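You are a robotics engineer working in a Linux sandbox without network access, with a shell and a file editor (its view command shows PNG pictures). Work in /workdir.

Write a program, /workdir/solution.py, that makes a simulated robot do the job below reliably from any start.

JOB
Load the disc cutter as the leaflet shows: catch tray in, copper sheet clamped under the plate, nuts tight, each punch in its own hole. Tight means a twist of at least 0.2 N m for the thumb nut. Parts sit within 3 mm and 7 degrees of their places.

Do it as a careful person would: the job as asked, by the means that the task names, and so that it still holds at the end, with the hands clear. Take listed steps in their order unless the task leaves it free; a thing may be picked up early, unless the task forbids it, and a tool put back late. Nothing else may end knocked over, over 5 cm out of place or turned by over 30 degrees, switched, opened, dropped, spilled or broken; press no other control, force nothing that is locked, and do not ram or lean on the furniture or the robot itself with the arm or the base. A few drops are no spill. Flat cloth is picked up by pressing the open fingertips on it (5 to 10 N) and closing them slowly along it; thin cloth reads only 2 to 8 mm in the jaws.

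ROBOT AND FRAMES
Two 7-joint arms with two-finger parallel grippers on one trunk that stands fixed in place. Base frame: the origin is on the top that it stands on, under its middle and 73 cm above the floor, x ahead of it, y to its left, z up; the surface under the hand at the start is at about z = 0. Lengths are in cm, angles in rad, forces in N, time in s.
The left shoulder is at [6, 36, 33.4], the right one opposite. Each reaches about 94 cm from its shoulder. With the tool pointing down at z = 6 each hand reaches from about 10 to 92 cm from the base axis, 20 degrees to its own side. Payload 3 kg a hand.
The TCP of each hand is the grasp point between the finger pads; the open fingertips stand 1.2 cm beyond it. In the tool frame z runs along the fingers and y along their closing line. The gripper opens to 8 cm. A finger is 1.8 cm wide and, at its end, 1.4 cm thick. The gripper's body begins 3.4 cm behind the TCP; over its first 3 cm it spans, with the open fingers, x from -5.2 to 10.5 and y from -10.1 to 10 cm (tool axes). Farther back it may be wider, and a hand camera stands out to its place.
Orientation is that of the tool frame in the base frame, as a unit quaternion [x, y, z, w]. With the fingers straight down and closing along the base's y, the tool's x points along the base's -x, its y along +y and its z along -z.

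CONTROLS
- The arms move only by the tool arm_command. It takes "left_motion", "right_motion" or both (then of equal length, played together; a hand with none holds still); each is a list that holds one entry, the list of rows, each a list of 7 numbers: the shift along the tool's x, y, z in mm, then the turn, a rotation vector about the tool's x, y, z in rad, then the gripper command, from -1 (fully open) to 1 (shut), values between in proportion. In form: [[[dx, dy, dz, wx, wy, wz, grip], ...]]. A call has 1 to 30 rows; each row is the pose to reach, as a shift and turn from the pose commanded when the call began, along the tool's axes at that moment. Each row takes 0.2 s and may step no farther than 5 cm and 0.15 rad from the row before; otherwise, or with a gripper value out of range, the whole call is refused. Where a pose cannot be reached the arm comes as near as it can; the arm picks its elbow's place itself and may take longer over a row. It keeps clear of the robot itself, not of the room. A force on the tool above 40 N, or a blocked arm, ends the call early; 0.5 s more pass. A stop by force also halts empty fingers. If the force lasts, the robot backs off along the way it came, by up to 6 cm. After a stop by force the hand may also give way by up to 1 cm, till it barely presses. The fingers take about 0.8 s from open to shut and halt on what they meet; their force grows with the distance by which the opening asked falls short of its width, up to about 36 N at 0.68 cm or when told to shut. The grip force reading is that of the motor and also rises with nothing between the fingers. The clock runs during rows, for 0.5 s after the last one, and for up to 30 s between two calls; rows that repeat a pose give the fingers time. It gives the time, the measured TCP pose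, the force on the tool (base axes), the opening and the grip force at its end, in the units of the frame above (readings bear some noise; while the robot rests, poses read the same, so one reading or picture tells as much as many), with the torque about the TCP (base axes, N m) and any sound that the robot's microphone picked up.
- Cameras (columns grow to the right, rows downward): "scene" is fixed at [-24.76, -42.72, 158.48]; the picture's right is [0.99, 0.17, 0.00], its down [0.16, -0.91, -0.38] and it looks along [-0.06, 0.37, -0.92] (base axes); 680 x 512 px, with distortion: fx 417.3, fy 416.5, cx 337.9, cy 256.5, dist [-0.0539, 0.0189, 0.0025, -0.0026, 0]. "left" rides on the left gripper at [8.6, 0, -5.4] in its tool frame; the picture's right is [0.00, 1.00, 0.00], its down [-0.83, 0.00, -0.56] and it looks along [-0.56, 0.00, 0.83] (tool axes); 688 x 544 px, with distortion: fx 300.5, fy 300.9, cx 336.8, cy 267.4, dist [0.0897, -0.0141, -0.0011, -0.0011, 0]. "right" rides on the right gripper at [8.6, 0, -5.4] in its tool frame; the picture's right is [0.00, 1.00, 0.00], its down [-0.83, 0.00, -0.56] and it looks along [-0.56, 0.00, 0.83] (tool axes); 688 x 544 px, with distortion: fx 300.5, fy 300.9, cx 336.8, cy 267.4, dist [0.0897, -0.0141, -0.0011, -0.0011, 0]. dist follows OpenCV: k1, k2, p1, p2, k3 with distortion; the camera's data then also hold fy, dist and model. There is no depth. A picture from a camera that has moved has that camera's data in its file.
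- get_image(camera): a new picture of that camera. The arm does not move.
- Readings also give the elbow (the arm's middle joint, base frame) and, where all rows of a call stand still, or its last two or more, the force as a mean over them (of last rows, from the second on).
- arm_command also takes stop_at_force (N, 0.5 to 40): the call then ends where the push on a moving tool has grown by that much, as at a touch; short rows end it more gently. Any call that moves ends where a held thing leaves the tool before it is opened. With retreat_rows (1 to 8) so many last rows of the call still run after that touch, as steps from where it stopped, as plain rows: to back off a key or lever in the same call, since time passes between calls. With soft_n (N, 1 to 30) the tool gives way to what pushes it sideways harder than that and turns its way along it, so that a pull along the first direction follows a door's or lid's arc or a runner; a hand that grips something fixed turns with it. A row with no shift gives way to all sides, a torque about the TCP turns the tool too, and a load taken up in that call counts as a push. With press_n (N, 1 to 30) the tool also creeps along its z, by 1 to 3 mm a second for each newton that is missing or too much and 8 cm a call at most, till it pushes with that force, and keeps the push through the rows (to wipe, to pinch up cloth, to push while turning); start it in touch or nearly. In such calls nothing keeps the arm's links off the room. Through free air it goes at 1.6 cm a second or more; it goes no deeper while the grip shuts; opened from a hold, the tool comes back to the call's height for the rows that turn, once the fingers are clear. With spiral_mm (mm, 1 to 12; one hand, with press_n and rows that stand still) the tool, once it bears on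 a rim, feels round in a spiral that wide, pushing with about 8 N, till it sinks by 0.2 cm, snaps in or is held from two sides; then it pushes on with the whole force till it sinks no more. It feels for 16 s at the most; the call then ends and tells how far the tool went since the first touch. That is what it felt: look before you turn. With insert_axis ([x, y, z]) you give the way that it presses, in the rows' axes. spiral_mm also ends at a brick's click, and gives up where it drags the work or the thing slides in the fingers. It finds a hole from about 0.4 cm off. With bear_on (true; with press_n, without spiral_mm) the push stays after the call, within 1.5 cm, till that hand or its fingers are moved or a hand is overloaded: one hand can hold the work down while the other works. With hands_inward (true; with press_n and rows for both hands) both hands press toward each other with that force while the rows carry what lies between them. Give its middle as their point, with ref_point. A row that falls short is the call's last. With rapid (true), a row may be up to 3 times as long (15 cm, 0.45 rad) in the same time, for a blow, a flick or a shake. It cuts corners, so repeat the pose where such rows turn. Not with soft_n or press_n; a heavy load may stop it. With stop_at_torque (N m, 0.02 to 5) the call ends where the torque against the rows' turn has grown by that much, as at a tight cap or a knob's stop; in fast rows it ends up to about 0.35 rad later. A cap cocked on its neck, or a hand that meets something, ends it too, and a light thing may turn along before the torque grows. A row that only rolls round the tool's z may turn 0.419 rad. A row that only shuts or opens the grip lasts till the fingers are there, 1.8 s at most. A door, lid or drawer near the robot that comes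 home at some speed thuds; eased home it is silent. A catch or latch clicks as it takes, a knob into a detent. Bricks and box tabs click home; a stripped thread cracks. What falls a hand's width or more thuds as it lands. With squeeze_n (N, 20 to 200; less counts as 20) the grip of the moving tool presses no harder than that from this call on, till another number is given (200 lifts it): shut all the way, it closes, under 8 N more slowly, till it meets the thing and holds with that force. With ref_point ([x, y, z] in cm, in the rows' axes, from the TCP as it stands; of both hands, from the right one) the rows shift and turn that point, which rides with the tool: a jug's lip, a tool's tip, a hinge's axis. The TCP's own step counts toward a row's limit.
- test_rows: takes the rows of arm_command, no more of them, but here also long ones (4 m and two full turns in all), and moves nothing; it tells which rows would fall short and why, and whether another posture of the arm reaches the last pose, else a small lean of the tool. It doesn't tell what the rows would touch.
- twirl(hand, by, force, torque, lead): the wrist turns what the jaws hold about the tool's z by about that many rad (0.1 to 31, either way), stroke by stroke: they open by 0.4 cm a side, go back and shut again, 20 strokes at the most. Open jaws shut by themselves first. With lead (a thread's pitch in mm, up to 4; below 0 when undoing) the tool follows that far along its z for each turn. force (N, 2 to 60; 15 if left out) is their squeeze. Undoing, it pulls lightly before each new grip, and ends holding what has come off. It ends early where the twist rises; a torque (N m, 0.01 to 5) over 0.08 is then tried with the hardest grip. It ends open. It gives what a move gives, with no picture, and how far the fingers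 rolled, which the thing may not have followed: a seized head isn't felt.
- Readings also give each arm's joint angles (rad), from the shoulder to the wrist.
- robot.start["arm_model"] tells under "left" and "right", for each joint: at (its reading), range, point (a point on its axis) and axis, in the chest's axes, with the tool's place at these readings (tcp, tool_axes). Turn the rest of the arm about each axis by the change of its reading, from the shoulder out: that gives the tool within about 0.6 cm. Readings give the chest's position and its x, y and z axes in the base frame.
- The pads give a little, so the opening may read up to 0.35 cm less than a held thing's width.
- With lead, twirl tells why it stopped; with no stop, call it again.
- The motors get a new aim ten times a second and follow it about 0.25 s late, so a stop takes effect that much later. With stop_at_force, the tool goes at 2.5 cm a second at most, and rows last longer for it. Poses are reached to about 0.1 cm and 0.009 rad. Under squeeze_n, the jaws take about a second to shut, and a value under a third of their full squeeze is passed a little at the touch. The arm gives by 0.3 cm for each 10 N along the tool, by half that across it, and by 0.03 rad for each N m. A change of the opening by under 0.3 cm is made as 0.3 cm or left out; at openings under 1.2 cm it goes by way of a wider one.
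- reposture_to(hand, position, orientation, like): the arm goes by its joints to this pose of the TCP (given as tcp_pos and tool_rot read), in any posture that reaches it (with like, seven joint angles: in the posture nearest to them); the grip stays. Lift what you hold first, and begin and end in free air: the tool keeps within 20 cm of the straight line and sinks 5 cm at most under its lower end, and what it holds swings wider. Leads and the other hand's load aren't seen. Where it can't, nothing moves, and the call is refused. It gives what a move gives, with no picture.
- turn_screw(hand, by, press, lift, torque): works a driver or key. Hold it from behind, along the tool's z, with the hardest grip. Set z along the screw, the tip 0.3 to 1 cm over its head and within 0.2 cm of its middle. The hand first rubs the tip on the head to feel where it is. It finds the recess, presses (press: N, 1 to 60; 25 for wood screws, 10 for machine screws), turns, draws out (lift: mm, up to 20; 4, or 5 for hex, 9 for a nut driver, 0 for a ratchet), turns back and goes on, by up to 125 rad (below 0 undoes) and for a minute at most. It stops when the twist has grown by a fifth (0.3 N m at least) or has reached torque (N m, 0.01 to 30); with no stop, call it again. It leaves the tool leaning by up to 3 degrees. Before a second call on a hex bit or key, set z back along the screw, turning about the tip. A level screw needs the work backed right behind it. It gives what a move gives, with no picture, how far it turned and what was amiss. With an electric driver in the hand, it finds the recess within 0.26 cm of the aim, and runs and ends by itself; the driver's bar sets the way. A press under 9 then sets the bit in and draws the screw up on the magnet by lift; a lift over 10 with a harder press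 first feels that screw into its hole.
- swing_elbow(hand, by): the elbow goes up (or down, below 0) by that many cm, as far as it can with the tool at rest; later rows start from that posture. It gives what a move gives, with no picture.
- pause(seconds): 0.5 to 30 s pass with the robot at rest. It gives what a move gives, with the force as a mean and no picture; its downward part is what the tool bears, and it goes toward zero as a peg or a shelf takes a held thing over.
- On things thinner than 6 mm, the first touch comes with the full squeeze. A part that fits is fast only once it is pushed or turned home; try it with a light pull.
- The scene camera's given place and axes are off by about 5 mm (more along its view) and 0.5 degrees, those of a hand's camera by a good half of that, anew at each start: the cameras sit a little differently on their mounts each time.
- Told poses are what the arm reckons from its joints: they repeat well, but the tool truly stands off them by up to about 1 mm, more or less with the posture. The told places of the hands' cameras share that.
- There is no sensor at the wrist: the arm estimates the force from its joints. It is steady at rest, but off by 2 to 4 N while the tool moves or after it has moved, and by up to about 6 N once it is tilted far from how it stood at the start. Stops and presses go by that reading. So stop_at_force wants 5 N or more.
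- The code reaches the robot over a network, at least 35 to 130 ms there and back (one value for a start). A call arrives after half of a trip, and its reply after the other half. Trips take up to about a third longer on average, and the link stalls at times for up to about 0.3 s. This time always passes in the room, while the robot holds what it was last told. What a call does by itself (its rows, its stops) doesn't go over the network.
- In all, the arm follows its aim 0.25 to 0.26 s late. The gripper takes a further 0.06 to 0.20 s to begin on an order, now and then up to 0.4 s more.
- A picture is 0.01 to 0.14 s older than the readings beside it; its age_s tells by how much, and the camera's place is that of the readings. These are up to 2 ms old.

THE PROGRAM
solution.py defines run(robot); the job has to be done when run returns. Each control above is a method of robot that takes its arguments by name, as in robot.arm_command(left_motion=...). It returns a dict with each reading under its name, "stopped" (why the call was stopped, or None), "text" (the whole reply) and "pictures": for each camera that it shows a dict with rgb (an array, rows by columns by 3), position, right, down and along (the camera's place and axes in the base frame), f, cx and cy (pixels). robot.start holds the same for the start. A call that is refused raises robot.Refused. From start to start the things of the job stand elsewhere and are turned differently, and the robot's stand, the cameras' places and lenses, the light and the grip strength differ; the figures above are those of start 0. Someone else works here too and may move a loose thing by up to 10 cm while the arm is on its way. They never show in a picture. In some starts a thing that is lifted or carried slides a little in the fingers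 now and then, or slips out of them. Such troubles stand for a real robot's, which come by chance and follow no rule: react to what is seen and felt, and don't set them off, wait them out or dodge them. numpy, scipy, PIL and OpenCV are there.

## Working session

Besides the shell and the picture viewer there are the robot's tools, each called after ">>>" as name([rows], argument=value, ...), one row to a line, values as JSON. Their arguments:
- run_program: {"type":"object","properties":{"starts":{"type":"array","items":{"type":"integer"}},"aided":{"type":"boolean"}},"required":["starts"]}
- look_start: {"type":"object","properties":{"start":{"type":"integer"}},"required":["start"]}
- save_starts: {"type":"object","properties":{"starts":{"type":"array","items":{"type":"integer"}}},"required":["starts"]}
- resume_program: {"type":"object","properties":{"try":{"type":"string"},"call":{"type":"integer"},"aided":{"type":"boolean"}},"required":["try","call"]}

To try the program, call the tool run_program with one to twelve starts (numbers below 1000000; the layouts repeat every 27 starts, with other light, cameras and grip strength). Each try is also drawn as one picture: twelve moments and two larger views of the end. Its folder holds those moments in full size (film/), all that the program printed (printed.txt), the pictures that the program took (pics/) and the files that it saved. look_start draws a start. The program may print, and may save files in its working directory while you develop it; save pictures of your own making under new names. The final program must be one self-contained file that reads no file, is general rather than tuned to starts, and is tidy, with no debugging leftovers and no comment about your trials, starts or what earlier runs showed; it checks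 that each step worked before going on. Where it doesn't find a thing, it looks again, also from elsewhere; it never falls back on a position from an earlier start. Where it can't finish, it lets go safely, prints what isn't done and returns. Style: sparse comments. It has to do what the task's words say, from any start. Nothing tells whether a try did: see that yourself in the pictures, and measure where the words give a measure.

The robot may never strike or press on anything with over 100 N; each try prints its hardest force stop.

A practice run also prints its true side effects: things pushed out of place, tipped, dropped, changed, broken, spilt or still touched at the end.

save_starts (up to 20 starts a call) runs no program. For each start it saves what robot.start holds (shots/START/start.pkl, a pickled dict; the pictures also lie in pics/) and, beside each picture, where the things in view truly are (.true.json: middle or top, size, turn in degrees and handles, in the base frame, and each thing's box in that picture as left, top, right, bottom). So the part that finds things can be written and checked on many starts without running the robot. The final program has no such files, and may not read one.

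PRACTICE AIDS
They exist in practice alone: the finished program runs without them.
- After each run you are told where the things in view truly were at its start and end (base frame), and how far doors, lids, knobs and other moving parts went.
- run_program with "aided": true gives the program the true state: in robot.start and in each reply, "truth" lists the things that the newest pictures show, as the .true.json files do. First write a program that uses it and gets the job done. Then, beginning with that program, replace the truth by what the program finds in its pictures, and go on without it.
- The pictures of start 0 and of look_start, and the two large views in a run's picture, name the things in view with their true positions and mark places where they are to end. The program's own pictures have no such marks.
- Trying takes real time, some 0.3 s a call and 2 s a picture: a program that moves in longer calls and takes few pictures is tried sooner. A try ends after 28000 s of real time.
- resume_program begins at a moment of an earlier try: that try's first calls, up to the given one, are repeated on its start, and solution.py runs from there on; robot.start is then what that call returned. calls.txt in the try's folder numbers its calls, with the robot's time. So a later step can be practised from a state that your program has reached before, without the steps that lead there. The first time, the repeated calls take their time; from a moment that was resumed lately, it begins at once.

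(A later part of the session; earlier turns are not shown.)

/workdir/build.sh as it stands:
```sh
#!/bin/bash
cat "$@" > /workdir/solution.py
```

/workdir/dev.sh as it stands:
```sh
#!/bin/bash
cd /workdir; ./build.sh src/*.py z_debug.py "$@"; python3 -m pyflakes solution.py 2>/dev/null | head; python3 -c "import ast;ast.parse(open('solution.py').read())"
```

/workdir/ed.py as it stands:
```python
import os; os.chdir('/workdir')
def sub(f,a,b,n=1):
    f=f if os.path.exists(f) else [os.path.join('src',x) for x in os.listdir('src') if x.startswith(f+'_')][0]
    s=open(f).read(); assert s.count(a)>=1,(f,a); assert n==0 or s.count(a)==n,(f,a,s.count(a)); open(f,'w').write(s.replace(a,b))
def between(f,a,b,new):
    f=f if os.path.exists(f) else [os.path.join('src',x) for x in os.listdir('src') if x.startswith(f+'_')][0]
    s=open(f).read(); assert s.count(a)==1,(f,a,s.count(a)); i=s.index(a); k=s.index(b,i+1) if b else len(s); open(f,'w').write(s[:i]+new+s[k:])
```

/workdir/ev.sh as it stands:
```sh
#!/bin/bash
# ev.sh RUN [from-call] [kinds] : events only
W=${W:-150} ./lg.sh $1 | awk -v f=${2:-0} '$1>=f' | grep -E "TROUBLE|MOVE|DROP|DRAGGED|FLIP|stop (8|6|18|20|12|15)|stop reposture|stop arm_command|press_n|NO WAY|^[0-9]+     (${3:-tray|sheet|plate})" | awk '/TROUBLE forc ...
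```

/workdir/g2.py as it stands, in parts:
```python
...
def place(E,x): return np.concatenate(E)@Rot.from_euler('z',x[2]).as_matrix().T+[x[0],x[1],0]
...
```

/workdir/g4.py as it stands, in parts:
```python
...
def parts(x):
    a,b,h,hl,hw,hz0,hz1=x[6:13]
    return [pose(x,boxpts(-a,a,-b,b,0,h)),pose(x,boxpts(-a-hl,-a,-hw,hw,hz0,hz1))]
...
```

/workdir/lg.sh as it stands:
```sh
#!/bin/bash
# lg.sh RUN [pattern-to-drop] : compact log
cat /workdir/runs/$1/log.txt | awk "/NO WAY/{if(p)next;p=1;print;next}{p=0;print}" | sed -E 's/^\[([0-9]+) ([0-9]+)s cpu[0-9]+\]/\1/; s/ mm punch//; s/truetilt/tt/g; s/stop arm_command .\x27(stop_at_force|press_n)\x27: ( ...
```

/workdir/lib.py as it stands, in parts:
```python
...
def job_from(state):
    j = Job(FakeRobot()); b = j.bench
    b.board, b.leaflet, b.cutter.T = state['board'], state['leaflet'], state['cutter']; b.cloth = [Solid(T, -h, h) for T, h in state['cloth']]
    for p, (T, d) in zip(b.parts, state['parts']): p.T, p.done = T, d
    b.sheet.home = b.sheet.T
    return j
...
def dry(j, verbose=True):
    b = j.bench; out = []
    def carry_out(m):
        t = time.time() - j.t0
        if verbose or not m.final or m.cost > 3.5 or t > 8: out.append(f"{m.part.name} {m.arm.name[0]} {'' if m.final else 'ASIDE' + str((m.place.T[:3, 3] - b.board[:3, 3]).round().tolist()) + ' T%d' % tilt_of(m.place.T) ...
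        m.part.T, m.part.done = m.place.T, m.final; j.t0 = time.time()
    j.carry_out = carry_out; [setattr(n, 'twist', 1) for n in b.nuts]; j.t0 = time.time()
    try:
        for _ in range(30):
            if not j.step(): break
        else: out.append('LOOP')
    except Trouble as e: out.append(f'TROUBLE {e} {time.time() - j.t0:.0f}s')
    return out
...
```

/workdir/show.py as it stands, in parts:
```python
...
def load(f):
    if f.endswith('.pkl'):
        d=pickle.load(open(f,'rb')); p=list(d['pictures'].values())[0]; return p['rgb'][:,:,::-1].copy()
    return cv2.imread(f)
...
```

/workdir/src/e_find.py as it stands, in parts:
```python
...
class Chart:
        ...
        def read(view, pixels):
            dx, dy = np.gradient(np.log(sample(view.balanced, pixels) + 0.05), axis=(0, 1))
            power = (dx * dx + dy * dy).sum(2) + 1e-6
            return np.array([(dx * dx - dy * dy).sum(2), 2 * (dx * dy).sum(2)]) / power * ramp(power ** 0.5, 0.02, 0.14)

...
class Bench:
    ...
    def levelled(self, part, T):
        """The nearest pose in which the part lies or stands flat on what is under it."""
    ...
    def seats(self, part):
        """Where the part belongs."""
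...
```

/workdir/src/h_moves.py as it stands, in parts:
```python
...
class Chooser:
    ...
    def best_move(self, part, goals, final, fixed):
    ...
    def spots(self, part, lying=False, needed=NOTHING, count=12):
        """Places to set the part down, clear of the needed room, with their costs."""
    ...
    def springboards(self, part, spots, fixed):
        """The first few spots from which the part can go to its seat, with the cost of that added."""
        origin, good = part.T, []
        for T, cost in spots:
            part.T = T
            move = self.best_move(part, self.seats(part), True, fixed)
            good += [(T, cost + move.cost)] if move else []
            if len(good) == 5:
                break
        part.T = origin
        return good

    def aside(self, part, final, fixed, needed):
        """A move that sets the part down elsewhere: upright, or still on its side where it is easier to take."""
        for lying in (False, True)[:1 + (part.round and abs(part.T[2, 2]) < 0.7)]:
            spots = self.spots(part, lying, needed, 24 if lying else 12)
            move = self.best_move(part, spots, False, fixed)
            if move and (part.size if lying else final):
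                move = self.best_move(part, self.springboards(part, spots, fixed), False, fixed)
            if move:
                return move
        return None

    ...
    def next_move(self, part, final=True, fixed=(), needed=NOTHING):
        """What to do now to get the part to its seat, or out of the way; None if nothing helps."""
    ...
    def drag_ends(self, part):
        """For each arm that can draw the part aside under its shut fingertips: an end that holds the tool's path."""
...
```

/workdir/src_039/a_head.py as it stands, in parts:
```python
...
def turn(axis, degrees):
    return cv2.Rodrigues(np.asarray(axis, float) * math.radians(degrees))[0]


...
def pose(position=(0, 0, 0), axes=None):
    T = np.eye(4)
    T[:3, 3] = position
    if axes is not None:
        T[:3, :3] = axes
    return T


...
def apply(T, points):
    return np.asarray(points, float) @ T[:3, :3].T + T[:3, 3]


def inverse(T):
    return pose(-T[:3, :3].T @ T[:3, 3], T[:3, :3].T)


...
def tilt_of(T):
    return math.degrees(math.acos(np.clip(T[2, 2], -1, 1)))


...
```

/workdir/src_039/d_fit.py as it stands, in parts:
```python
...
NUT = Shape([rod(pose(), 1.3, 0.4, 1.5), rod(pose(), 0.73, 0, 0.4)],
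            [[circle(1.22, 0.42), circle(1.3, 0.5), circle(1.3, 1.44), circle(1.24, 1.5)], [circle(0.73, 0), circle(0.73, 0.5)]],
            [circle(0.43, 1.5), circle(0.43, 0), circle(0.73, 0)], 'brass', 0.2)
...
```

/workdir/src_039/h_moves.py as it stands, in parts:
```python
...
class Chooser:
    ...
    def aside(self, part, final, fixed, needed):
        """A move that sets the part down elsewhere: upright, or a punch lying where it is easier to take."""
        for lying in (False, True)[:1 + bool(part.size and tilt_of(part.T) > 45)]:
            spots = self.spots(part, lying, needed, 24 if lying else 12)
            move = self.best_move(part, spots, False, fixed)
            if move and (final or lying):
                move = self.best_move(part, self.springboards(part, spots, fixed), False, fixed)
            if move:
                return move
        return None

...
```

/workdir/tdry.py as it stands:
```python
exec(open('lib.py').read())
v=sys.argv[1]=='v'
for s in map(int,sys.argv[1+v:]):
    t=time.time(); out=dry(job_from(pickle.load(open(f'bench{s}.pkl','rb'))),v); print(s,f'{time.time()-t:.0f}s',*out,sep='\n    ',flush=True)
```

```bash
cd /workdir; python3 - <<'EOF'
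s=open('lib.py').read()
s=s.replace("    j.carry_out = carry_out; [setattr", "    j.drag = lambda p: out.append('DRAG ' + str([(e.T[4, :3, 3] - e.T[2, :3, 3]).round(1).tolist() for e, a in j.chooser.drag_ends(p)]))\n    j.carry_out = carry_out; [setattr")
open('lib.py','w').write(s)
EOF
(python3 tdrop.py rim 50 1 > o1.txt 2>&1 & python3 tdrop.py punch 50 2 > o2.txt 2>&1; wait); cut -c1-220 o1.txt o2.txt; cat runs/*/log.txt | grep "DONE copper" | wc -l; cat runs/0[23]*/log.txt | grep -B1 "DONE copper" | grep -oE "rel \[[^]]*\]" | tr -d 'rel[],' | awk '{printf "%.2f ", sqrt($1*$1+$2*$2)}'
```

```text
thumb nut [-10.9  27.8   1.3] dir -164 ['DRAG [[1.0, 1.7, 0.0], [1.0, 1.7, 0.0]]', 'TROUBLE the thumb nut cannot be taken 4s'] 4s
thumb nut [9.3 5.4 2.2] dir -75 ['DRAG [[-1.0, 1.7, 0.0], [-1.0, 1.7, 0.0]]', 'TROUBLE the thumb nut cannot be taken 5s'] 5s
thumb nut [ 10.3 -11.5   2.2] dir -178 ['thumb nut l ASIDE[-13.0, -8.0, 2.0] T90 ASKEW g[0.6, 0.0, 0.8] c8.0+0.6+0.4 y-88 l15>y180 l15 2s', 'thumb nut l ASIDE[-13.0, -8.0, 2.0] T90 ASKEW g[0.6, 0.0, 0.8] c8.0+0.0+0.4 y18
thumb nut [-12.6  26.    1.3] dir -171 ['DRAG []', 'TROUBLE the thumb nut cannot be taken 5s'] 5s
thumb nut [7.  1.2 2.2] dir -135 ['DRAG [[1.7, 1.0, 0.0], [1.7, 1.0, 0.0]]', 'TROUBLE the thumb nut cannot be taken 6s'] 6s
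rim 45 / 50
10 mm punch [15.4 15.9  0.5] dir 107 ['DRAG [[-1.0, -1.7, 0.0], [-1.0, -1.7, 0.0]]', 'TROUBLE the 10 mm punch cannot be taken 6s'] 6s
14 mm punch [17.6 26.   0.7] dir -145 ['DRAG [[-1.0, 1.7, 0.0], [2.0, 3.5, 0.0]]', 'TROUBLE the 14 mm punch cannot be taken 5s'] 5s
punch 48 / 50
35
0.07 0.09 0.05 0.05 0.04 0.21 0.10 0.10 0.10 0.01 0.04 0.01 0.03 0.08 0.01 0.04 0.01 0.11 0.08 0.04 0.14 0.09 0.07 0.04 0.12 0.06 0.04 0.03 0.04 0.18 0.08 0.01 
```

```bash
cd /workdir; cat > t.py <<'EOF'
exec(open('lib.py').read())
for s in (0, 1, 10):
    j = job_from(pickle.load(open(f'bench{s}.pkl', 'rb'))); b = j.bench; p = b.nuts[1]
    for q in b.parts[:4]: q.T = b.seats(q)[0]; q.done = True
    for q in b.parts[5:]: q.T = None; q.done = True
    p.T = None
    p.T = b.levelled(p, pose(apply(b.board, (10.3, -11.5, 3)), turn(Z, -178) @ turn(Y, 90)) @ pose(-p.shape.middle))
    for k in range(3):
        m = j.chooser.next_move(p)
        if not m: print(s, 'none'); break
        print(s, m.arm.name, m.final, m.grip.width, round(m.grip.cost, 1), apply(inverse(b.board), apply(m.place.T, p.shape.middle)).round(1), m.place.T[:3, 2].round(1))
        if m.final: break
        p.T = b.levelled(p, m.place.T)
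EOF
python3 t.py
```

```text
0 left False 1.5 8.0 [-12.5  -7.5   2.1] [ 0.  1. -0.]
0 left False 1.5 8.0 [-12.5  -7.5   2.1] [ 0.  1. -0.]
0 left False 1.5 8.0 [-12.5  -7.5   2.1] [ 0.  1. -0.]
1 none
10 none
```

```bash
cd /workdir; cat > t2.py <<'EOF'
from ed import *
sub('h', "            if move and (part.size if lying else final):\n", "            if move and (final or lying):\n")
sub('h', '''        """The first few spots from which the part can go to its seat, with the cost of that added."""
''', '''        """The first few spots from which the part can go to its seat, or a nut off its rim, with the cost of that added."""
''')
sub('h', '''            move = self.best_move(part, self.seats(part), True, fixed)
            good +=''', '''            final = part.shape is not NUT or tilt_of(T) < 45
            move = self.best_move(part, self.seats(part) if final else self.spots(part), final, fixed)
            good +=''')
EOF
PYTHONPATH=. python3 t2.py; time python3 t.py; python3 tdry.py 0 5 7 25 2>&1 | cut -c1-200 | tail -30
```

```text
0 right False 1.5 8.0 [-12.5   6.    2.1] [ 0.  1. -0.]
0 right False 2.6 5.9 [-15.5  -0.    0.8] [-0.  0.  1.]
0 right True 2.6 0.0 [ 0.  -8.6  8. ] [0. 0. 1.]
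1 none
10 none
0
    24s
    guide plate l ASIDE[25.0, 34.0, 0.0] T0 ASKEW g[0.9, 0.0, 1.2] c2.9+1.0+2.0 y86 l0>y-0 l-0 12s
5
    21s
    thumb nut r   g[0.0, 0.0, 1.7] c0.8+3.3+0.2 y89 l-0>y105 l0 0s
    thumb nut l   g[0.4, 0.0, 1.1] c3.5+1.5+0.6 y-178 l-20>y-150 l70 1s
    16 mm punch l  RELAY y-0 l04.3 g[-0.6, 0.0, 1.4] c3.2+0.1+0.3 y2 l0>y90 l0 2s
7
    31s
    22 mm punch r ASIDE[-21.0, -5.0, 0.0] T0  g[0.0, 0.0, 4.3] c0.0+0.0+0.6 y107 l-0>y-180 l-0 6s
    copper sheet r   g[0.0, 2.0, 0.3] c0.4+2.0+1.2 y90 l0>y90 l0 1s
    guide plate r   g[0.0, 0.0, 1.8] c0.7+1.2+0.9 y90 l-0>y90 l0 9s
    thumb nut l   g[0.4, 0.0, 1.6] c1.4+4.1+0.2 y-4 l18>y-105 l-0 1s
    14 mm punch l  RELAY y180 l04.3 g[-0.9, 0.0, 1.2] c3.9+0.7+0.6 y180 l15>y90 l0 7s
    16 mm punch r   g[0.0, 0.0, 4.3] c1.0+2.0+0.8 y165 l-15>y90 l-15 2s
25
    26s
    22 mm punch r ASIDE[19.0, 32.0, 0.0] T0 RELAY y-0 l04.3 g[-0.3, 0.0, 1.4] c3.2+0.7+0.9 y178 l2>y-30 l-0 7s
    guide plate l   g[0.0, 0.0, 1.4] c0.1+1.3+2.3 y-90 l-0>y-90 l-0 8s
    thumb nut r   g[0.4, 0.0, 1.1] c3.5+0.4+0.6 y0 l17>y-165 l70 0s
real	0m14.827s
user	0m14.339s
sys	0m0.278s
```

```bash
cd /workdir; ./dev.sh; rm -rf src_039; cp -r src src_040
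```

```text
(no output)
```

>>> run_program(starts=[155,156,157,158,159,160,161,176], aided=true)

```text
start 155: the program ran to its end; ended at 1094 s after 544 calls; force stops 0; side effects: none; picture: runs/040_start155/film.png
truly, at the start (base frame, cm): catch tray middle [25.6, -13.2, 1.8], turned -107.0 degrees; copper sheet middle [29.0, 29.1, 2.2], turned -90.0 degrees; guide plate middle [44.1, 9.1, 2.3], turned -90.0 degrees; ten millimetre punch middle [43.6, 29.1, 3.5], turned -90.0 degrees; twelve millimetre punch middle [43.6, -6.3, 3.5], turned -90.0 degrees; fourteen millimetre punch middle [48.2, -21.9, 2.6], turned 144.0 degrees; sixteen millimetre punch middle [10.6, 17.0, 2.6], turned -37.0 degrees; nineteen millimetre punch middle [37.0, -6.8, 3.5], turned -157.0 degrees; twenty-two millimetre punch middle [48.4, 40.9, 2.6], turned 139.0 degrees; thumb nut middle [33.9, 42.8, 0.8], turned 121.0 degrees; leaflet middle [63.2, 4.9, 13.3], turned -90.0 degrees; disc cutter base middle [33.6, 9.1, 4.5], turned -90.0 degrees; green work board middle [35.6, 9.1, 1.2], turned -90.0 degrees
truly, at the end (base frame, cm): catch tray middle [32.3, 9.2, 2.2], turned -90.0 degrees; copper sheet middle [33.6, 9.1, 5.2], turned -90.0 degrees; guide plate middle [33.7, 9.2, 5.8], turned -90.0 degrees; ten millimetre punch middle [33.7, 15.1, 7.8], turned -121.0 degrees; twelve millimetre punch middle [33.8, 13.3, 7.8], turned -90.0 degrees; fourteen millimetre punch middle [33.7, 11.3, 7.8], turned 172.0 degrees; sixteen millimetre punch middle [33.7, 9.1, 7.8], turned -174.0 degrees; nineteen millimetre punch middle [33.7, 6.6, 7.8], turned -157.0 degrees; twenty-two millimetre punch middle [33.8, 3.9, 7.8], turned 64.0 degrees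; thumb nut middle [33.7, 0.6, 7.2], turned 138.0 degrees; thumb nut middle [33.7, 17.8, 7.2], turned 3.0 degrees
Trouble: a part slipped out of the fingers.
The disc cutter is loaded.
544 calls 113 pictures 1093.5 s, cpu 108

start 156: the program ran to its end; ended at 1298 s after 558 calls; force stops 0; side effects: none; picture: runs/040_start156/film.png
truly, at the start (base frame, cm): catch tray middle [31.0, -16.5, 1.8], turned 2.0 degrees; copper sheet middle [29.0, 29.1, 2.2], turned -90.0 degrees; guide plate middle [44.1, 9.1, 2.3], turned -90.0 degrees; ten millimetre punch middle [43.6, 29.1, 3.5], turned -90.0 degrees; twelve millimetre punch middle [43.6, -6.3, 3.5], turned -90.0 degrees; fourteen millimetre punch middle [24.4, 2.6, 3.5], turned 167.0 degrees; nineteen millimetre punch middle [50.7, -13.3, 0.9], turned 93.0 degrees; twenty-two millimetre punch middle [19.9, -2.4, 1.1], turned 91.0 degrees; thumb nut middle [45.0, 42.6, 0.8], turned 61.0 degrees; leaflet middle [62.3, 13.3, 13.3], turned -90.0 degrees; blue cloth middle [45.1, -36.8, 1.6], its own corners [[49.8, -46.9, 0.5], [44.6, -37.2, 0.1], [36.0, -25.8, 0.1], [51.8, -38.8, 0.1]], 26% lying open
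truly, at the end (base frame, cm): catch tray middle [32.3, 9.2, 2.2], turned -90.0 degrees; copper sheet middle [33.7, 9.2, 5.2], turned -90.0 degrees; guide plate middle [33.7, 9.2, 5.8], turned -90.0 degrees; ten millimetre punch middle [33.7, 15.1, 7.8], turned -121.0 degrees; twelve millimetre punch middle [33.7, 13.3, 7.8], turned -90.0 degrees; fourteen millimetre punch middle [33.8, 11.3, 7.8], turned 136.0 degrees; sixteen millimetre punch middle [33.7, 9.1, 7.8], turned -89.0 degrees; nineteen millimetre punch middle [33.7, 6.6, 7.8], turned 120.0 degrees; twenty-two millimetre punch middle [33.7, 3.9, 7.8], turned 164.0 degrees; thumb nut middle [33.6, 0.6, 7.2], turned 114.0 degrees; thumb nut middle [33.7, 17.8, 7.2], turned 53.0 degrees
The disc cutter is loaded.
558 calls 106 pictures 1298.0 s, cpu 85

start 157: the program ran to its end; ended at 1079 s after 541 calls; force stops 0; side effects: none; picture: runs/040_start157/film.png
truly, at the start (base frame, cm): catch tray middle [14.9, -14.9, 1.8], turned 4.0 degrees; copper sheet middle [19.0, 24.1, 2.2], turned -90.0 degrees; guide plate middle [34.1, 4.1, 2.3], turned -90.0 degrees; twelve millimetre punch middle [33.6, -11.3, 3.5], turned -90.0 degrees; fourteen millimetre punch middle [37.3, -8.3, 3.5], turned -103.0 degrees; nineteen millimetre punch middle [24.5, -14.3, 3.5], turned -11.0 degrees; twenty-two millimetre punch middle [9.8, 14.8, 2.6], turned 71.0 degrees; thumb nut middle [16.7, -5.2, 1.7], turned -171.0 degrees; leaflet middle [52.1, 5.6, 13.3], turned -93.0 degrees; blue cloth middle [35.1, -41.8, 1.6], its own corners [[39.8, -51.9, 0.5], [34.6, -42.2, 0.1], [26.0, -30.8, 0.1], [41.8, -43.8, 0.1]], 26% lying open; green work board middle [25.6, 4.1, 1.2], turned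 -90.0 degrees; disc cutter base middle [23.6, 4.1, 4.5], turned -90.0 degrees
truly, at the end (base frame, cm): catch tray middle [22.3, 4.2, 2.2], turned -90.0 degrees; copper sheet middle [23.7, 4.1, 5.2], turned -90.0 degrees; guide plate middle [23.7, 4.2, 5.8], turned -90.0 degrees; ten millimetre punch middle [23.7, 10.0, 7.8], turned -120.0 degrees; twelve millimetre punch middle [23.8, 8.2, 7.8], turned -90.0 degrees; fourteen millimetre punch middle [23.7, 6.3, 7.8], turned -45.0 degrees; sixteen millimetre punch middle [23.8, 4.1, 7.8], turned 1.0 degrees; nineteen millimetre punch middle [23.7, 1.6, 7.8], turned -145.0 degrees; twenty-two millimetre punch middle [23.8, -1.1, 7.8], turned -6.0 degrees; thumb nut middle [23.7, 12.8, 7.2], turned 24.0 degrees; thumb nut middle [23.7, -4.4, 7.2], turned 122.0 degrees
Trouble: a part slipped out of the fingers.
The disc cutter is loaded.
541 calls 107 pictures 1079.1 s, cpu 89

start 158: the program ran to its end; ended at 3077 s after 1583 calls; force stops 1, the hardest at 45 N; side effects: none; picture: runs/040_start158/film.png
truly, at the start (base frame, cm): catch tray middle [21.6, -13.8, 1.5], turned -76.0 degrees; copper sheet middle [29.0, 29.1, 2.2], turned -90.0 degrees; guide plate middle [44.1, 9.1, 2.3], turned -90.0 degrees; ten millimetre punch middle [43.6, 29.1, 3.5], turned -90.0 degrees; twelve millimetre punch middle [43.6, -6.3, 3.5], turned -90.0 degrees; fourteen millimetre punch middle [39.4, -13.5, 3.5], turned -13.0 degrees; sixteen millimetre punch middle [40.5, 35.8, 3.5], turned -70.0 degrees; nineteen millimetre punch middle [36.0, -13.5, 3.5], turned 12.0 degrees; twenty-two millimetre punch middle [39.5, -5.1, 3.5], turned 100.0 degrees; thumb nut middle [17.2, 22.6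, 0.8], turned -151.0 degrees; leaflet middle [60.4, 7.3, 13.3], turned -94.0 degrees; disc cutter base middle [33.6, 9.1, 4.5], turned -90.0 degrees; green work board middle [35.6, 9.1, 1.2], turned -90.0 degrees; blue cloth middle [45.1, -36.8, 1.6], its own corners [[49.8, -46.9, 0.5], [44.6, -37.2, 0.1], [36.0, -25.8, 0.1], [51.8, -38.8, 0.1]], 26% lying open
truly, at the end (base frame, cm): catch tray middle [32.4, 9.2, 2.2], turned -90.0 degrees; copper sheet middle [33.6, 9.2, 5.2], turned -90.0 degrees; guide plate middle [33.7, 9.2, 5.8], turned -90.0 degrees; ten millimetre punch middle [33.7, 15.1, 7.8], turned -121.0 degrees; twelve millimetre punch middle [33.7, 13.2, 7.8], turned -135.0 degrees; fourteen millimetre punch middle [33.7, 11.2, 7.8], turned 60.0 degrees; sixteen millimetre punch middle [33.7, 9.1, 7.8], turned -128.0 degrees; nineteen millimetre punch middle [33.7, 6.6, 7.8], turned 27.0 degrees; twenty-two millimetre punch middle [33.7, 3.8, 7.8], turned 98.0 degrees; thumb nut middle [33.6, 0.5, 7.2], turned -148.0 degrees; thumb nut middle [33.6, 17.7, 7.2], turned -164.0 degrees
Trouble: a part slipped out of the fingers.
Trouble: the thumb nut is not where it was.
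Trouble: a part slipped out of the fingers.
Trouble: the thumb nut cannot be taken.
Trouble: the thumb nut cannot be taken.
Trouble: the thumb nut cannot be taken.
Trouble: the thumb nut cannot be taken.
Trouble: the thumb nut cannot be taken.
Trouble: the thumb nut cannot be taken.
Trouble: the thumb nut cannot be taken.
Trouble: the thumb nut cannot be taken.
Trouble: the thumb nut cannot be taken.
Trouble: the thumb nut cannot be taken.
Trouble: the thumb nut could not be set down where it should go.
The disc cutter is loaded.
1583 calls 385 pictures 3076.6 s, cpu 511

start 159: the program ran to its end; ended at 1032 s after 488 calls; force stops 0; side effects: none; picture: runs/040_start159/film.png
truly, at the start (base frame, cm): catch tray middle [30.3, -11.4, 1.8], turned -90.0 degrees; copper sheet middle [29.0, 29.1, 2.2], turned -90.0 degrees; guide plate middle [44.1, 9.1, 2.3], turned -90.0 degrees; ten millimetre punch middle [43.6, 29.1, 3.5], turned -90.0 degrees; twelve millimetre punch middle [43.6, -6.3, 3.5], turned -90.0 degrees; sixteen millimetre punch middle [50.7, 42.5, 2.6], turned -58.0 degrees; nineteen millimetre punch middle [15.8, -5.1, 2.6], turned -62.0 degrees; twenty-two millimetre punch middle [30.7, 45.1, 2.6], turned 96.0 degrees; thumb nut middle [22.9, 28.9, 1.2], turned -17.0 degrees; leaflet middle [60.9, 6.8, 13.3], turned -93.0 degrees; green work board middle [35.6, 9.1, 1.2], turned -90.0 degrees; disc cutter base middle [33.6, 9.1, 4.5], turned -90.0 degrees
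truly, at the end (base frame, cm): catch tray middle [32.3, 9.1, 2.2], turned -90.0 degrees; copper sheet middle [33.7, 9.1, 5.2], turned -90.0 degrees; guide plate middle [33.6, 9.1, 5.8], turned -90.0 degrees; ten millimetre punch middle [33.6, 15.1, 7.8], turned -120.0 degrees; twelve millimetre punch middle [33.6, 13.2, 7.8], turned -90.0 degrees; fourteen millimetre punch middle [33.6, 11.2, 7.8], turned -40.0 degrees; sixteen millimetre punch middle [33.6, 9.1, 7.8], turned -105.0 degrees; nineteen millimetre punch middle [33.6, 6.6, 7.8], turned -80.0 degrees; twenty-two millimetre punch middle [33.6, 3.8, 7.8], turned -23.0 degrees; thumb nut middle [33.6, 17.7, 7.2], turned -49.0 degrees; thumb nut middle [33.6, 0.5, 7.2], turned -40.0 degrees
The disc cutter is loaded.
488 calls 92 pictures 1032.0 s, cpu 78

start 160: the program ran to its end; ended at 1206 s after 590 calls; force stops 0; side effects: none; picture: runs/040_start160/film.png
truly, at the start (base frame, cm): catch tray middle [22.2, -9.8, 1.7], turned -23.0 degrees; copper sheet middle [29.0, 29.1, 2.2], turned -90.0 degrees; guide plate middle [44.1, 9.1, 2.3], turned -90.0 degrees; ten millimetre punch middle [43.6, 29.1, 3.5], turned -90.0 degrees; sixteen millimetre punch middle [16.1, 11.6, 2.6], turned 173.0 degrees; twenty-two millimetre punch middle [21.0, 5.4, 1.1], turned 85.0 degrees; leaflet middle [61.2, 10.7, 13.3], turned -86.0 degrees; green work board middle [35.6, 9.1, 1.2], turned -90.0 degrees; disc cutter base middle [33.6, 9.1, 4.5], turned -90.0 degrees; blue cloth middle [45.1, -36.8, 1.6], its own corners [[49.8, -46.9, 0.5], [44.6, -37.2, 0.1], [36.0, -25.8, 0.1], [51.8, -38.8, 0.1]], 26% lying open
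truly, at the end (base frame, cm): catch tray middle [32.3, 9.0, 2.2], turned -91.0 degrees; copper sheet middle [33.6, 9.1, 5.2], turned -90.0 degrees; guide plate middle [33.6, 9.1, 5.8], turned -90.0 degrees; ten millimetre punch middle [33.6, 15.0, 7.8], turned -120.0 degrees; twelve millimetre punch middle [33.5, 13.1, 7.8], turned -90.0 degrees; fourteen millimetre punch middle [33.5, 11.1, 7.8], turned 58.0 degrees; sixteen millimetre punch middle [33.5, 8.9, 7.8], turned 140.0 degrees; nineteen millimetre punch middle [33.5, 6.5, 7.8], turned 166.0 degrees; twenty-two millimetre punch middle [33.5, 3.8, 7.8], turned -105.0 degrees; thumb nut middle [33.6, 0.5, 7.2], turned -125.0 degrees; thumb nut middle [33.6, 17.7, 7.2], turned -102.0 degrees
Trouble: the fingers did not get around the catch tray.
The disc cutter is loaded.
590 calls 125 pictures 1205.5 s, cpu 129

start 161: the simulator could not run this start; take another

start 176: the program ran to its end; ended at 1287 s after 659 calls; force stops 0; side effects: none; picture: runs/040_start176/film.png
truly, at the start (base frame, cm): catch tray middle [21.3, 0.1, 1.5], turned 81.0 degrees; copper sheet middle [29.0, 29.1, 2.2], turned -90.0 degrees; guide plate middle [44.1, 9.1, 2.3], turned -90.0 degrees; ten millimetre punch middle [43.6, 29.1, 3.5], turned -90.0 degrees; twelve millimetre punch middle [43.6, -6.3, 3.5], turned -90.0 degrees; fourteen millimetre punch middle [14.5, -9.6, 2.6], turned -70.0 degrees; sixteen millimetre punch middle [53.5, 36.4, 2.6], turned -26.0 degrees; nineteen millimetre punch middle [50.3, -5.6, 0.9], turned -89.0 degrees; twenty-two millimetre punch middle [35.7, 42.0, 2.6], turned -5.0 degrees; thumb nut middle [25.2, 13.8, 1.7], turned 173.0 degrees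; leaflet middle [63.0, 11.8, 13.3], turned -89.0 degrees; disc cutter base middle [33.6, 9.1, 4.5], turned -90.0 degrees; green work board middle [35.6, 9.1, 1.2], turned -90.0 degrees
truly, at the end (base frame, cm): catch tray middle [32.3, 9.2, 2.2], turned -90.0 degrees; copper sheet middle [33.6, 9.1, 5.2], turned -90.0 degrees; guide plate middle [33.6, 9.2, 5.8], turned -90.0 degrees; ten millimetre punch middle [33.6, 15.1, 7.8], turned -120.0 degrees; twelve millimetre punch middle [33.6, 13.2, 7.8], turned -90.0 degrees; fourteen millimetre punch middle [33.6, 11.3, 7.8], turned -27.0 degrees; sixteen millimetre punch middle [33.6, 9.1, 7.8], turned -45.0 degrees; nineteen millimetre punch middle [33.6, 6.6, 7.8], turned 153.0 degrees; twenty-two millimetre punch middle [33.6, 3.9, 7.8], turned -139.0 degrees; thumb nut middle [33.6, 17.7, 7.2], turned 124.0 degrees; thumb nut middle [33.6, 0.5, 7.2], turned -144.0 degrees
Trouble: a part slipped out of the fingers.
Trouble: the 19 mm punch cannot be taken.
The disc cutter is loaded.
659 calls 136 pictures 1287.2 s, cpu 109
```

```bash
cd /workdir; ./ev.sh 040_start158 0 nut | cut -c1-135 | awk '$1<1330' | head -70; echo; W=150 ./lg.sh 040_start176 | awk '/MOVE 19/{f=1} f' | head -24
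```

```text
49     nut at[-16.3,13.6,0.8] tilt 0 s0.86 ERR[0.05,0.05,-0.05] tt 0
49     nut at[-13.2,-0.5,0.8] tilt 0 s0.84 ERR[-0.03,0.01,-0.05] tt 0
49 MOVE nut right aside[-21.5,4.5,0.1] pick yaw 40 lean -0  grip [0.0,0.0,1.42]
64   stop reposture_to {} | stopped (right hand): the held thing left the tool | tcp [-15.64,0.9,7.9] F [-0.9,-1.2,1.5] w 0.0
64 TROUBLE a part slipped out of the fingers
128     nut at[-16.3,13.5,0.8] tilt 0 s0.87 ERR[0.05,0.02,-0.05] tt 0
128     nut at[-15.1,-5.7,0.4] tilt 3 s0.70 ERR[-1.95,-5.25,-0.47] tt 0
128 MOVE tray left final pick yaw 14 lean -8  grip [-4.85,0.0,1.42]
161 MOVE sheet right final pick yaw 90 lean 0  grip [0.0,0.0,0.32]
194 MOVE plate left final pick yaw -90 lean 0  grip [-0.45,0.0,1.77]
228 MOVE nut right final pick yaw 135 lean -0  grip [0.0,0.0,1.42]
237 TROUBLE the nut is not where it was
307     nut at[-14.1,22.6,0.8] tilt 0 s0.82 ERR[-0.02,-0.03,-0.05] tt 0
307     nut at[-15.1,-5.8,0.4] tilt 5 s0.69 ERR[1.27,-19.23,-0.43] tt 0
307 MOVE nut right final pick yaw 164 lean -15  grip [-0.18,0.0,1.68]
319   stop 18 | the held thing left the tool | tcp [-13.9,22.58,5.59] F [-0.7,-1.4,0.0] w 0.0
319 TROUBLE a part slipped out of the fingers
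387     nut at[-15.0,21.3,1.4] tilt 90 s0.57
387 MOVE nut right final pick yaw 119 lean -0 RELAY grip [0.0,-0.0,0.05]
430 MOVE nut right aside[-12.5,5.3,2.2] pick yaw 178 lean -20 ASKEW grip [0.53,-0.37,0.75]
433 TROUBLE the nut cannot be taken
511 MOVE nut right aside[-12.5,-5.2,2.2] pick yaw 153 lean -15 ASKEW grip [0.65,0.0,0.75]
515 TROUBLE the nut cannot be taken
582 MOVE nut right aside[-12.5,5.3,2.2] pick yaw 178 lean -20 ASKEW grip [0.53,-0.37,0.75]
585 TROUBLE the nut cannot be taken
649 MOVE nut right aside[-12.5,-5.2,2.2] pick yaw 153 lean -15 ASKEW grip [0.65,0.0,0.75]
653 TROUBLE the nut cannot be taken
726 MOVE nut right aside[-12.5,-5.2,2.2] pick yaw 153 lean -15 ASKEW grip [0.65,0.0,0.75]
729 TROUBLE the nut cannot be taken
789 MOVE nut right aside[-12.5,-5.2,2.2] pick yaw 153 lean -15 ASKEW grip [0.65,0.0,0.75]
792 TROUBLE the nut cannot be taken
852 MOVE nut right aside[-12.5,5.3,2.2] pick yaw 178 lean -20 ASKEW grip [0.53,-0.37,0.75]
855 TROUBLE the nut cannot be taken
923 MOVE nut right aside[-12.5,5.3,2.2] pick yaw 180 lean -20 ASKEW grip [0.53,-0.37,0.75]
925 TROUBLE the nut cannot be taken
986 MOVE nut right aside[-12.5,-5.2,2.2] pick yaw 152 lean -15 ASKEW grip [0.65,0.0,0.75]
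988 TROUBLE the nut cannot be taken
1056 MOVE nut right aside[-12.5,-5.2,2.2] pick yaw 154 lean -15 ASKEW grip [0.65,0.0,0.75]
1059 TROUBLE the nut cannot be taken
1132 MOVE nut right aside[-12.5,5.3,2.2] pick yaw 171 lean -20 ASKEW grip [0.53,-0.37,0.75]
1160 MOVE nut right aside[-14.0,10.5,0.1] pick yaw -107 lean -46 ASKEW grip [0.9,0.0,1.0]
1181   stop 8 | the force on the tool passed its limit at 45 N | tcp [-14.44,9.71,4.1] F [-0.6,-2.9,-1.2] w 2.45
1182   stop 8 | touch | tcp [-14.38,9.75,4.19] F [-0.5,-3.0,0.0] w 2.45
1189 TROUBLE the nut could not be set down where it should go
1267     nut at[-11.9,-6.2,1.4] tilt 90 s0.71 ERR[-0.02,-0.09,0.01] tt 90
1267 MOVE nut left final pick yaw 6 lean -19  grip [1.13,0.0,1.41]

518 MOVE 19 left final cost 1.0+0.1+0.5 pick yaw 14 lean 15  place yaw 90 lean 15 grip [0.0,0.0,4.3]
524   track 19 at[2.2,32.7,2.7] tilt 0 s0.46 ERR[-14.54,47.44,1.73] tt 90
527   track 19 at[2.0,32.7,2.8] tilt 0 s0.47 ERR[-14.7,47.43,1.8] tt 90
532   sight 22 at[2.1,32.7,9.8] tilt 1 s0.52 ERR[-0.12,-0.03,0.08] tt 0 change [-0.07,0.0,-0.01] -1.4 w 2.18 | cutter 
537   sight 22 at[-0.0,-5.2,14.9] tilt 0 s0.52 ERR[0.04,0.01,0.12] tt 2 change [-0.0,-0.01,-0.0] -0.0 w 2.18 | cutter [0.01,0.06,-0.08] tt 0 dyaw -0.0
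540   sight 22 at[0.1,-5.3,9.7] tilt 1 s0.52 ERR[0.03,-0.02,0.1] tt 2 change [0.01,-0.0,-0.0] 0.5 w 2.18 | cutter [-0.0,0.12,0.24] tt 0 dyaw -0.1
543   sight 22 at[0.0,-5.2,10.0] tilt 0 s0.52 ERR[0.01,0.02,0.06] tt 1 change [-0.01,-0.0,-0.0] 0.0 w 2.18 | cutter [-0.01,0.16,0.28] tt 0 dyaw -0.1
545   stop 7 | row 21 (left hand): touch | tcp [0.01,-5.22,9.69] F [0.0,0.8,-0.1] w 2.18 q [0.6,-0.7]
546   stop 7 | row 4 (left hand): touch | tcp [-0.02,-5.25,9.7] F [0.6,0.7,0.1] w 2.18 q [0.6,-0.7]
546   lower True short [-0.02,-0.08,-0.2] F [0.6,0.7,0.1]
553   seat True 22 at[-0.0,-5.3,7.9] tilt 0 s0.77 ERR[-0.06,-0.01,0.05] tt 0 rel [0.01,-5.3,5.16]
553   seat True 10 at[-0.0,5.9,8.0] tilt 0 s0.63 ERR[-0.05,-0.03,0.07] tt 0 rel [0.0,5.89,5.19]
553   seat True 12 at[-0.0,4.1,7.9] tilt 0 s0.65 ERR[-0.04,0.05,0.05] tt 0 rel [0.0,4.08,5.16]
553   seat True 14 at[-0.0,2.1,8.0] tilt 0 s0.65 ERR[-0.04,-0.05,0.07] tt 0 rel [0.01,2.08,5.19]
553   seat True 16 at[-0.0,-0.1,8.0] tilt 0 s0.72 ERR[-0.06,-0.04,0.06] tt 0 rel [0.0,-0.12,5.18]
553   -> not done 19 at[17.0,-14.7,0.5] tilt 91 s0.47 ERR[0.28,0.05,-0.5] tt 90
558   stop 6 | row 12 (right hand): touch | tcp [17.08,-14.63,3.21] F [0.9,0.2,2.1] w 0.0 q [0.4,0.8]
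559   stop 6 | row 3 (right hand): touch | tcp [17.07,-14.66,3.21] F [1.2,-0.3,1.0] w 0.0 q [0.4,0.8]
561 TROUBLE the 19 cannot be taken
607   seat True tray at[-1.2,0.0,2.3] tilt 0 s0.60 ERR[0.02,-0.02,0.04] tt 0 dyaw 0.3 rel [0.06,-0.01,1.32]
613 SURVEY cutter base at[0.0,0.0,4.6] tilt 0 s0.00 ERR[0.0,0.09,-0.02] tt 0 dyaw -0.1 leaflet [19.8,2.6]
613     19 at[16.6,-15.5,1.0] tilt 90 s0.56 ERR[-0.0,0.01,-0.06] tt 90
613 MOVE 19 right final cost 3.2+0.2+2.1 pick yaw 1 lean -0 RELAY place yaw -90 lean 0 grip [-0.47,0.0,1.45]
620   track 19 at[16.9,-15.5,1.0] tilt 90 s0.50 ERR[0.25,0.03,-0.1] tt 90
```

```bash
cd /workdir; ls; cat build.sh; wc -l src/*.py; diff -r src src_040 && echo same
```

```text
bench0.pkl
bench1.pkl
bench10.pkl
bench11.pkl
bench13.pkl
bench21.pkl
bench25.pkl
bench26.pkl
bench29.pkl
bench4.pkl
bench44.pkl
bench5.pkl
bench7.pkl
build.sh
c3.pkl
dev.py
dev.sh
e1.py
e2.py
e3.py
e4.py
e5.py
e6.py
e7.py
ed.py
ehead.py
ev.sh
g1.py
g2.py
g3.py
g4.py
g5.py
k1.py
k2.py
lg.sh
lib.py
mkbench.py
mkexp.py
mkstate.py
o1.txt
o2.txt
pics
runs
s1.py
shots
show.py
solution.py
src
src_032
src_040
start0
state.pkl
state_021.pkl
summ.py
summ2.py
t.py
t2.py
tdrop.py
tdry.py
tf.sh
tfind.py
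tsight.py
tsurv.py
v.png
x1.py
x2.py
x3.py
x4.py
x5.py
x6.py
x7.py
x8.py
x9.py
xlib.py
z_debug.py
z_drop.py
#!/bin/bash
cat "$@" > /workdir/solution.py
   179 src/a_head.py
    92 src/b_arm.py
    98 src/c_view.py
   206 src/d_fit.py
   416 src/e_find.py
   110 src/f_drive.py
   145 src/g_plan.py
   418 src/h_moves.py
   495 src/i_job.py
  2159 total
same
```

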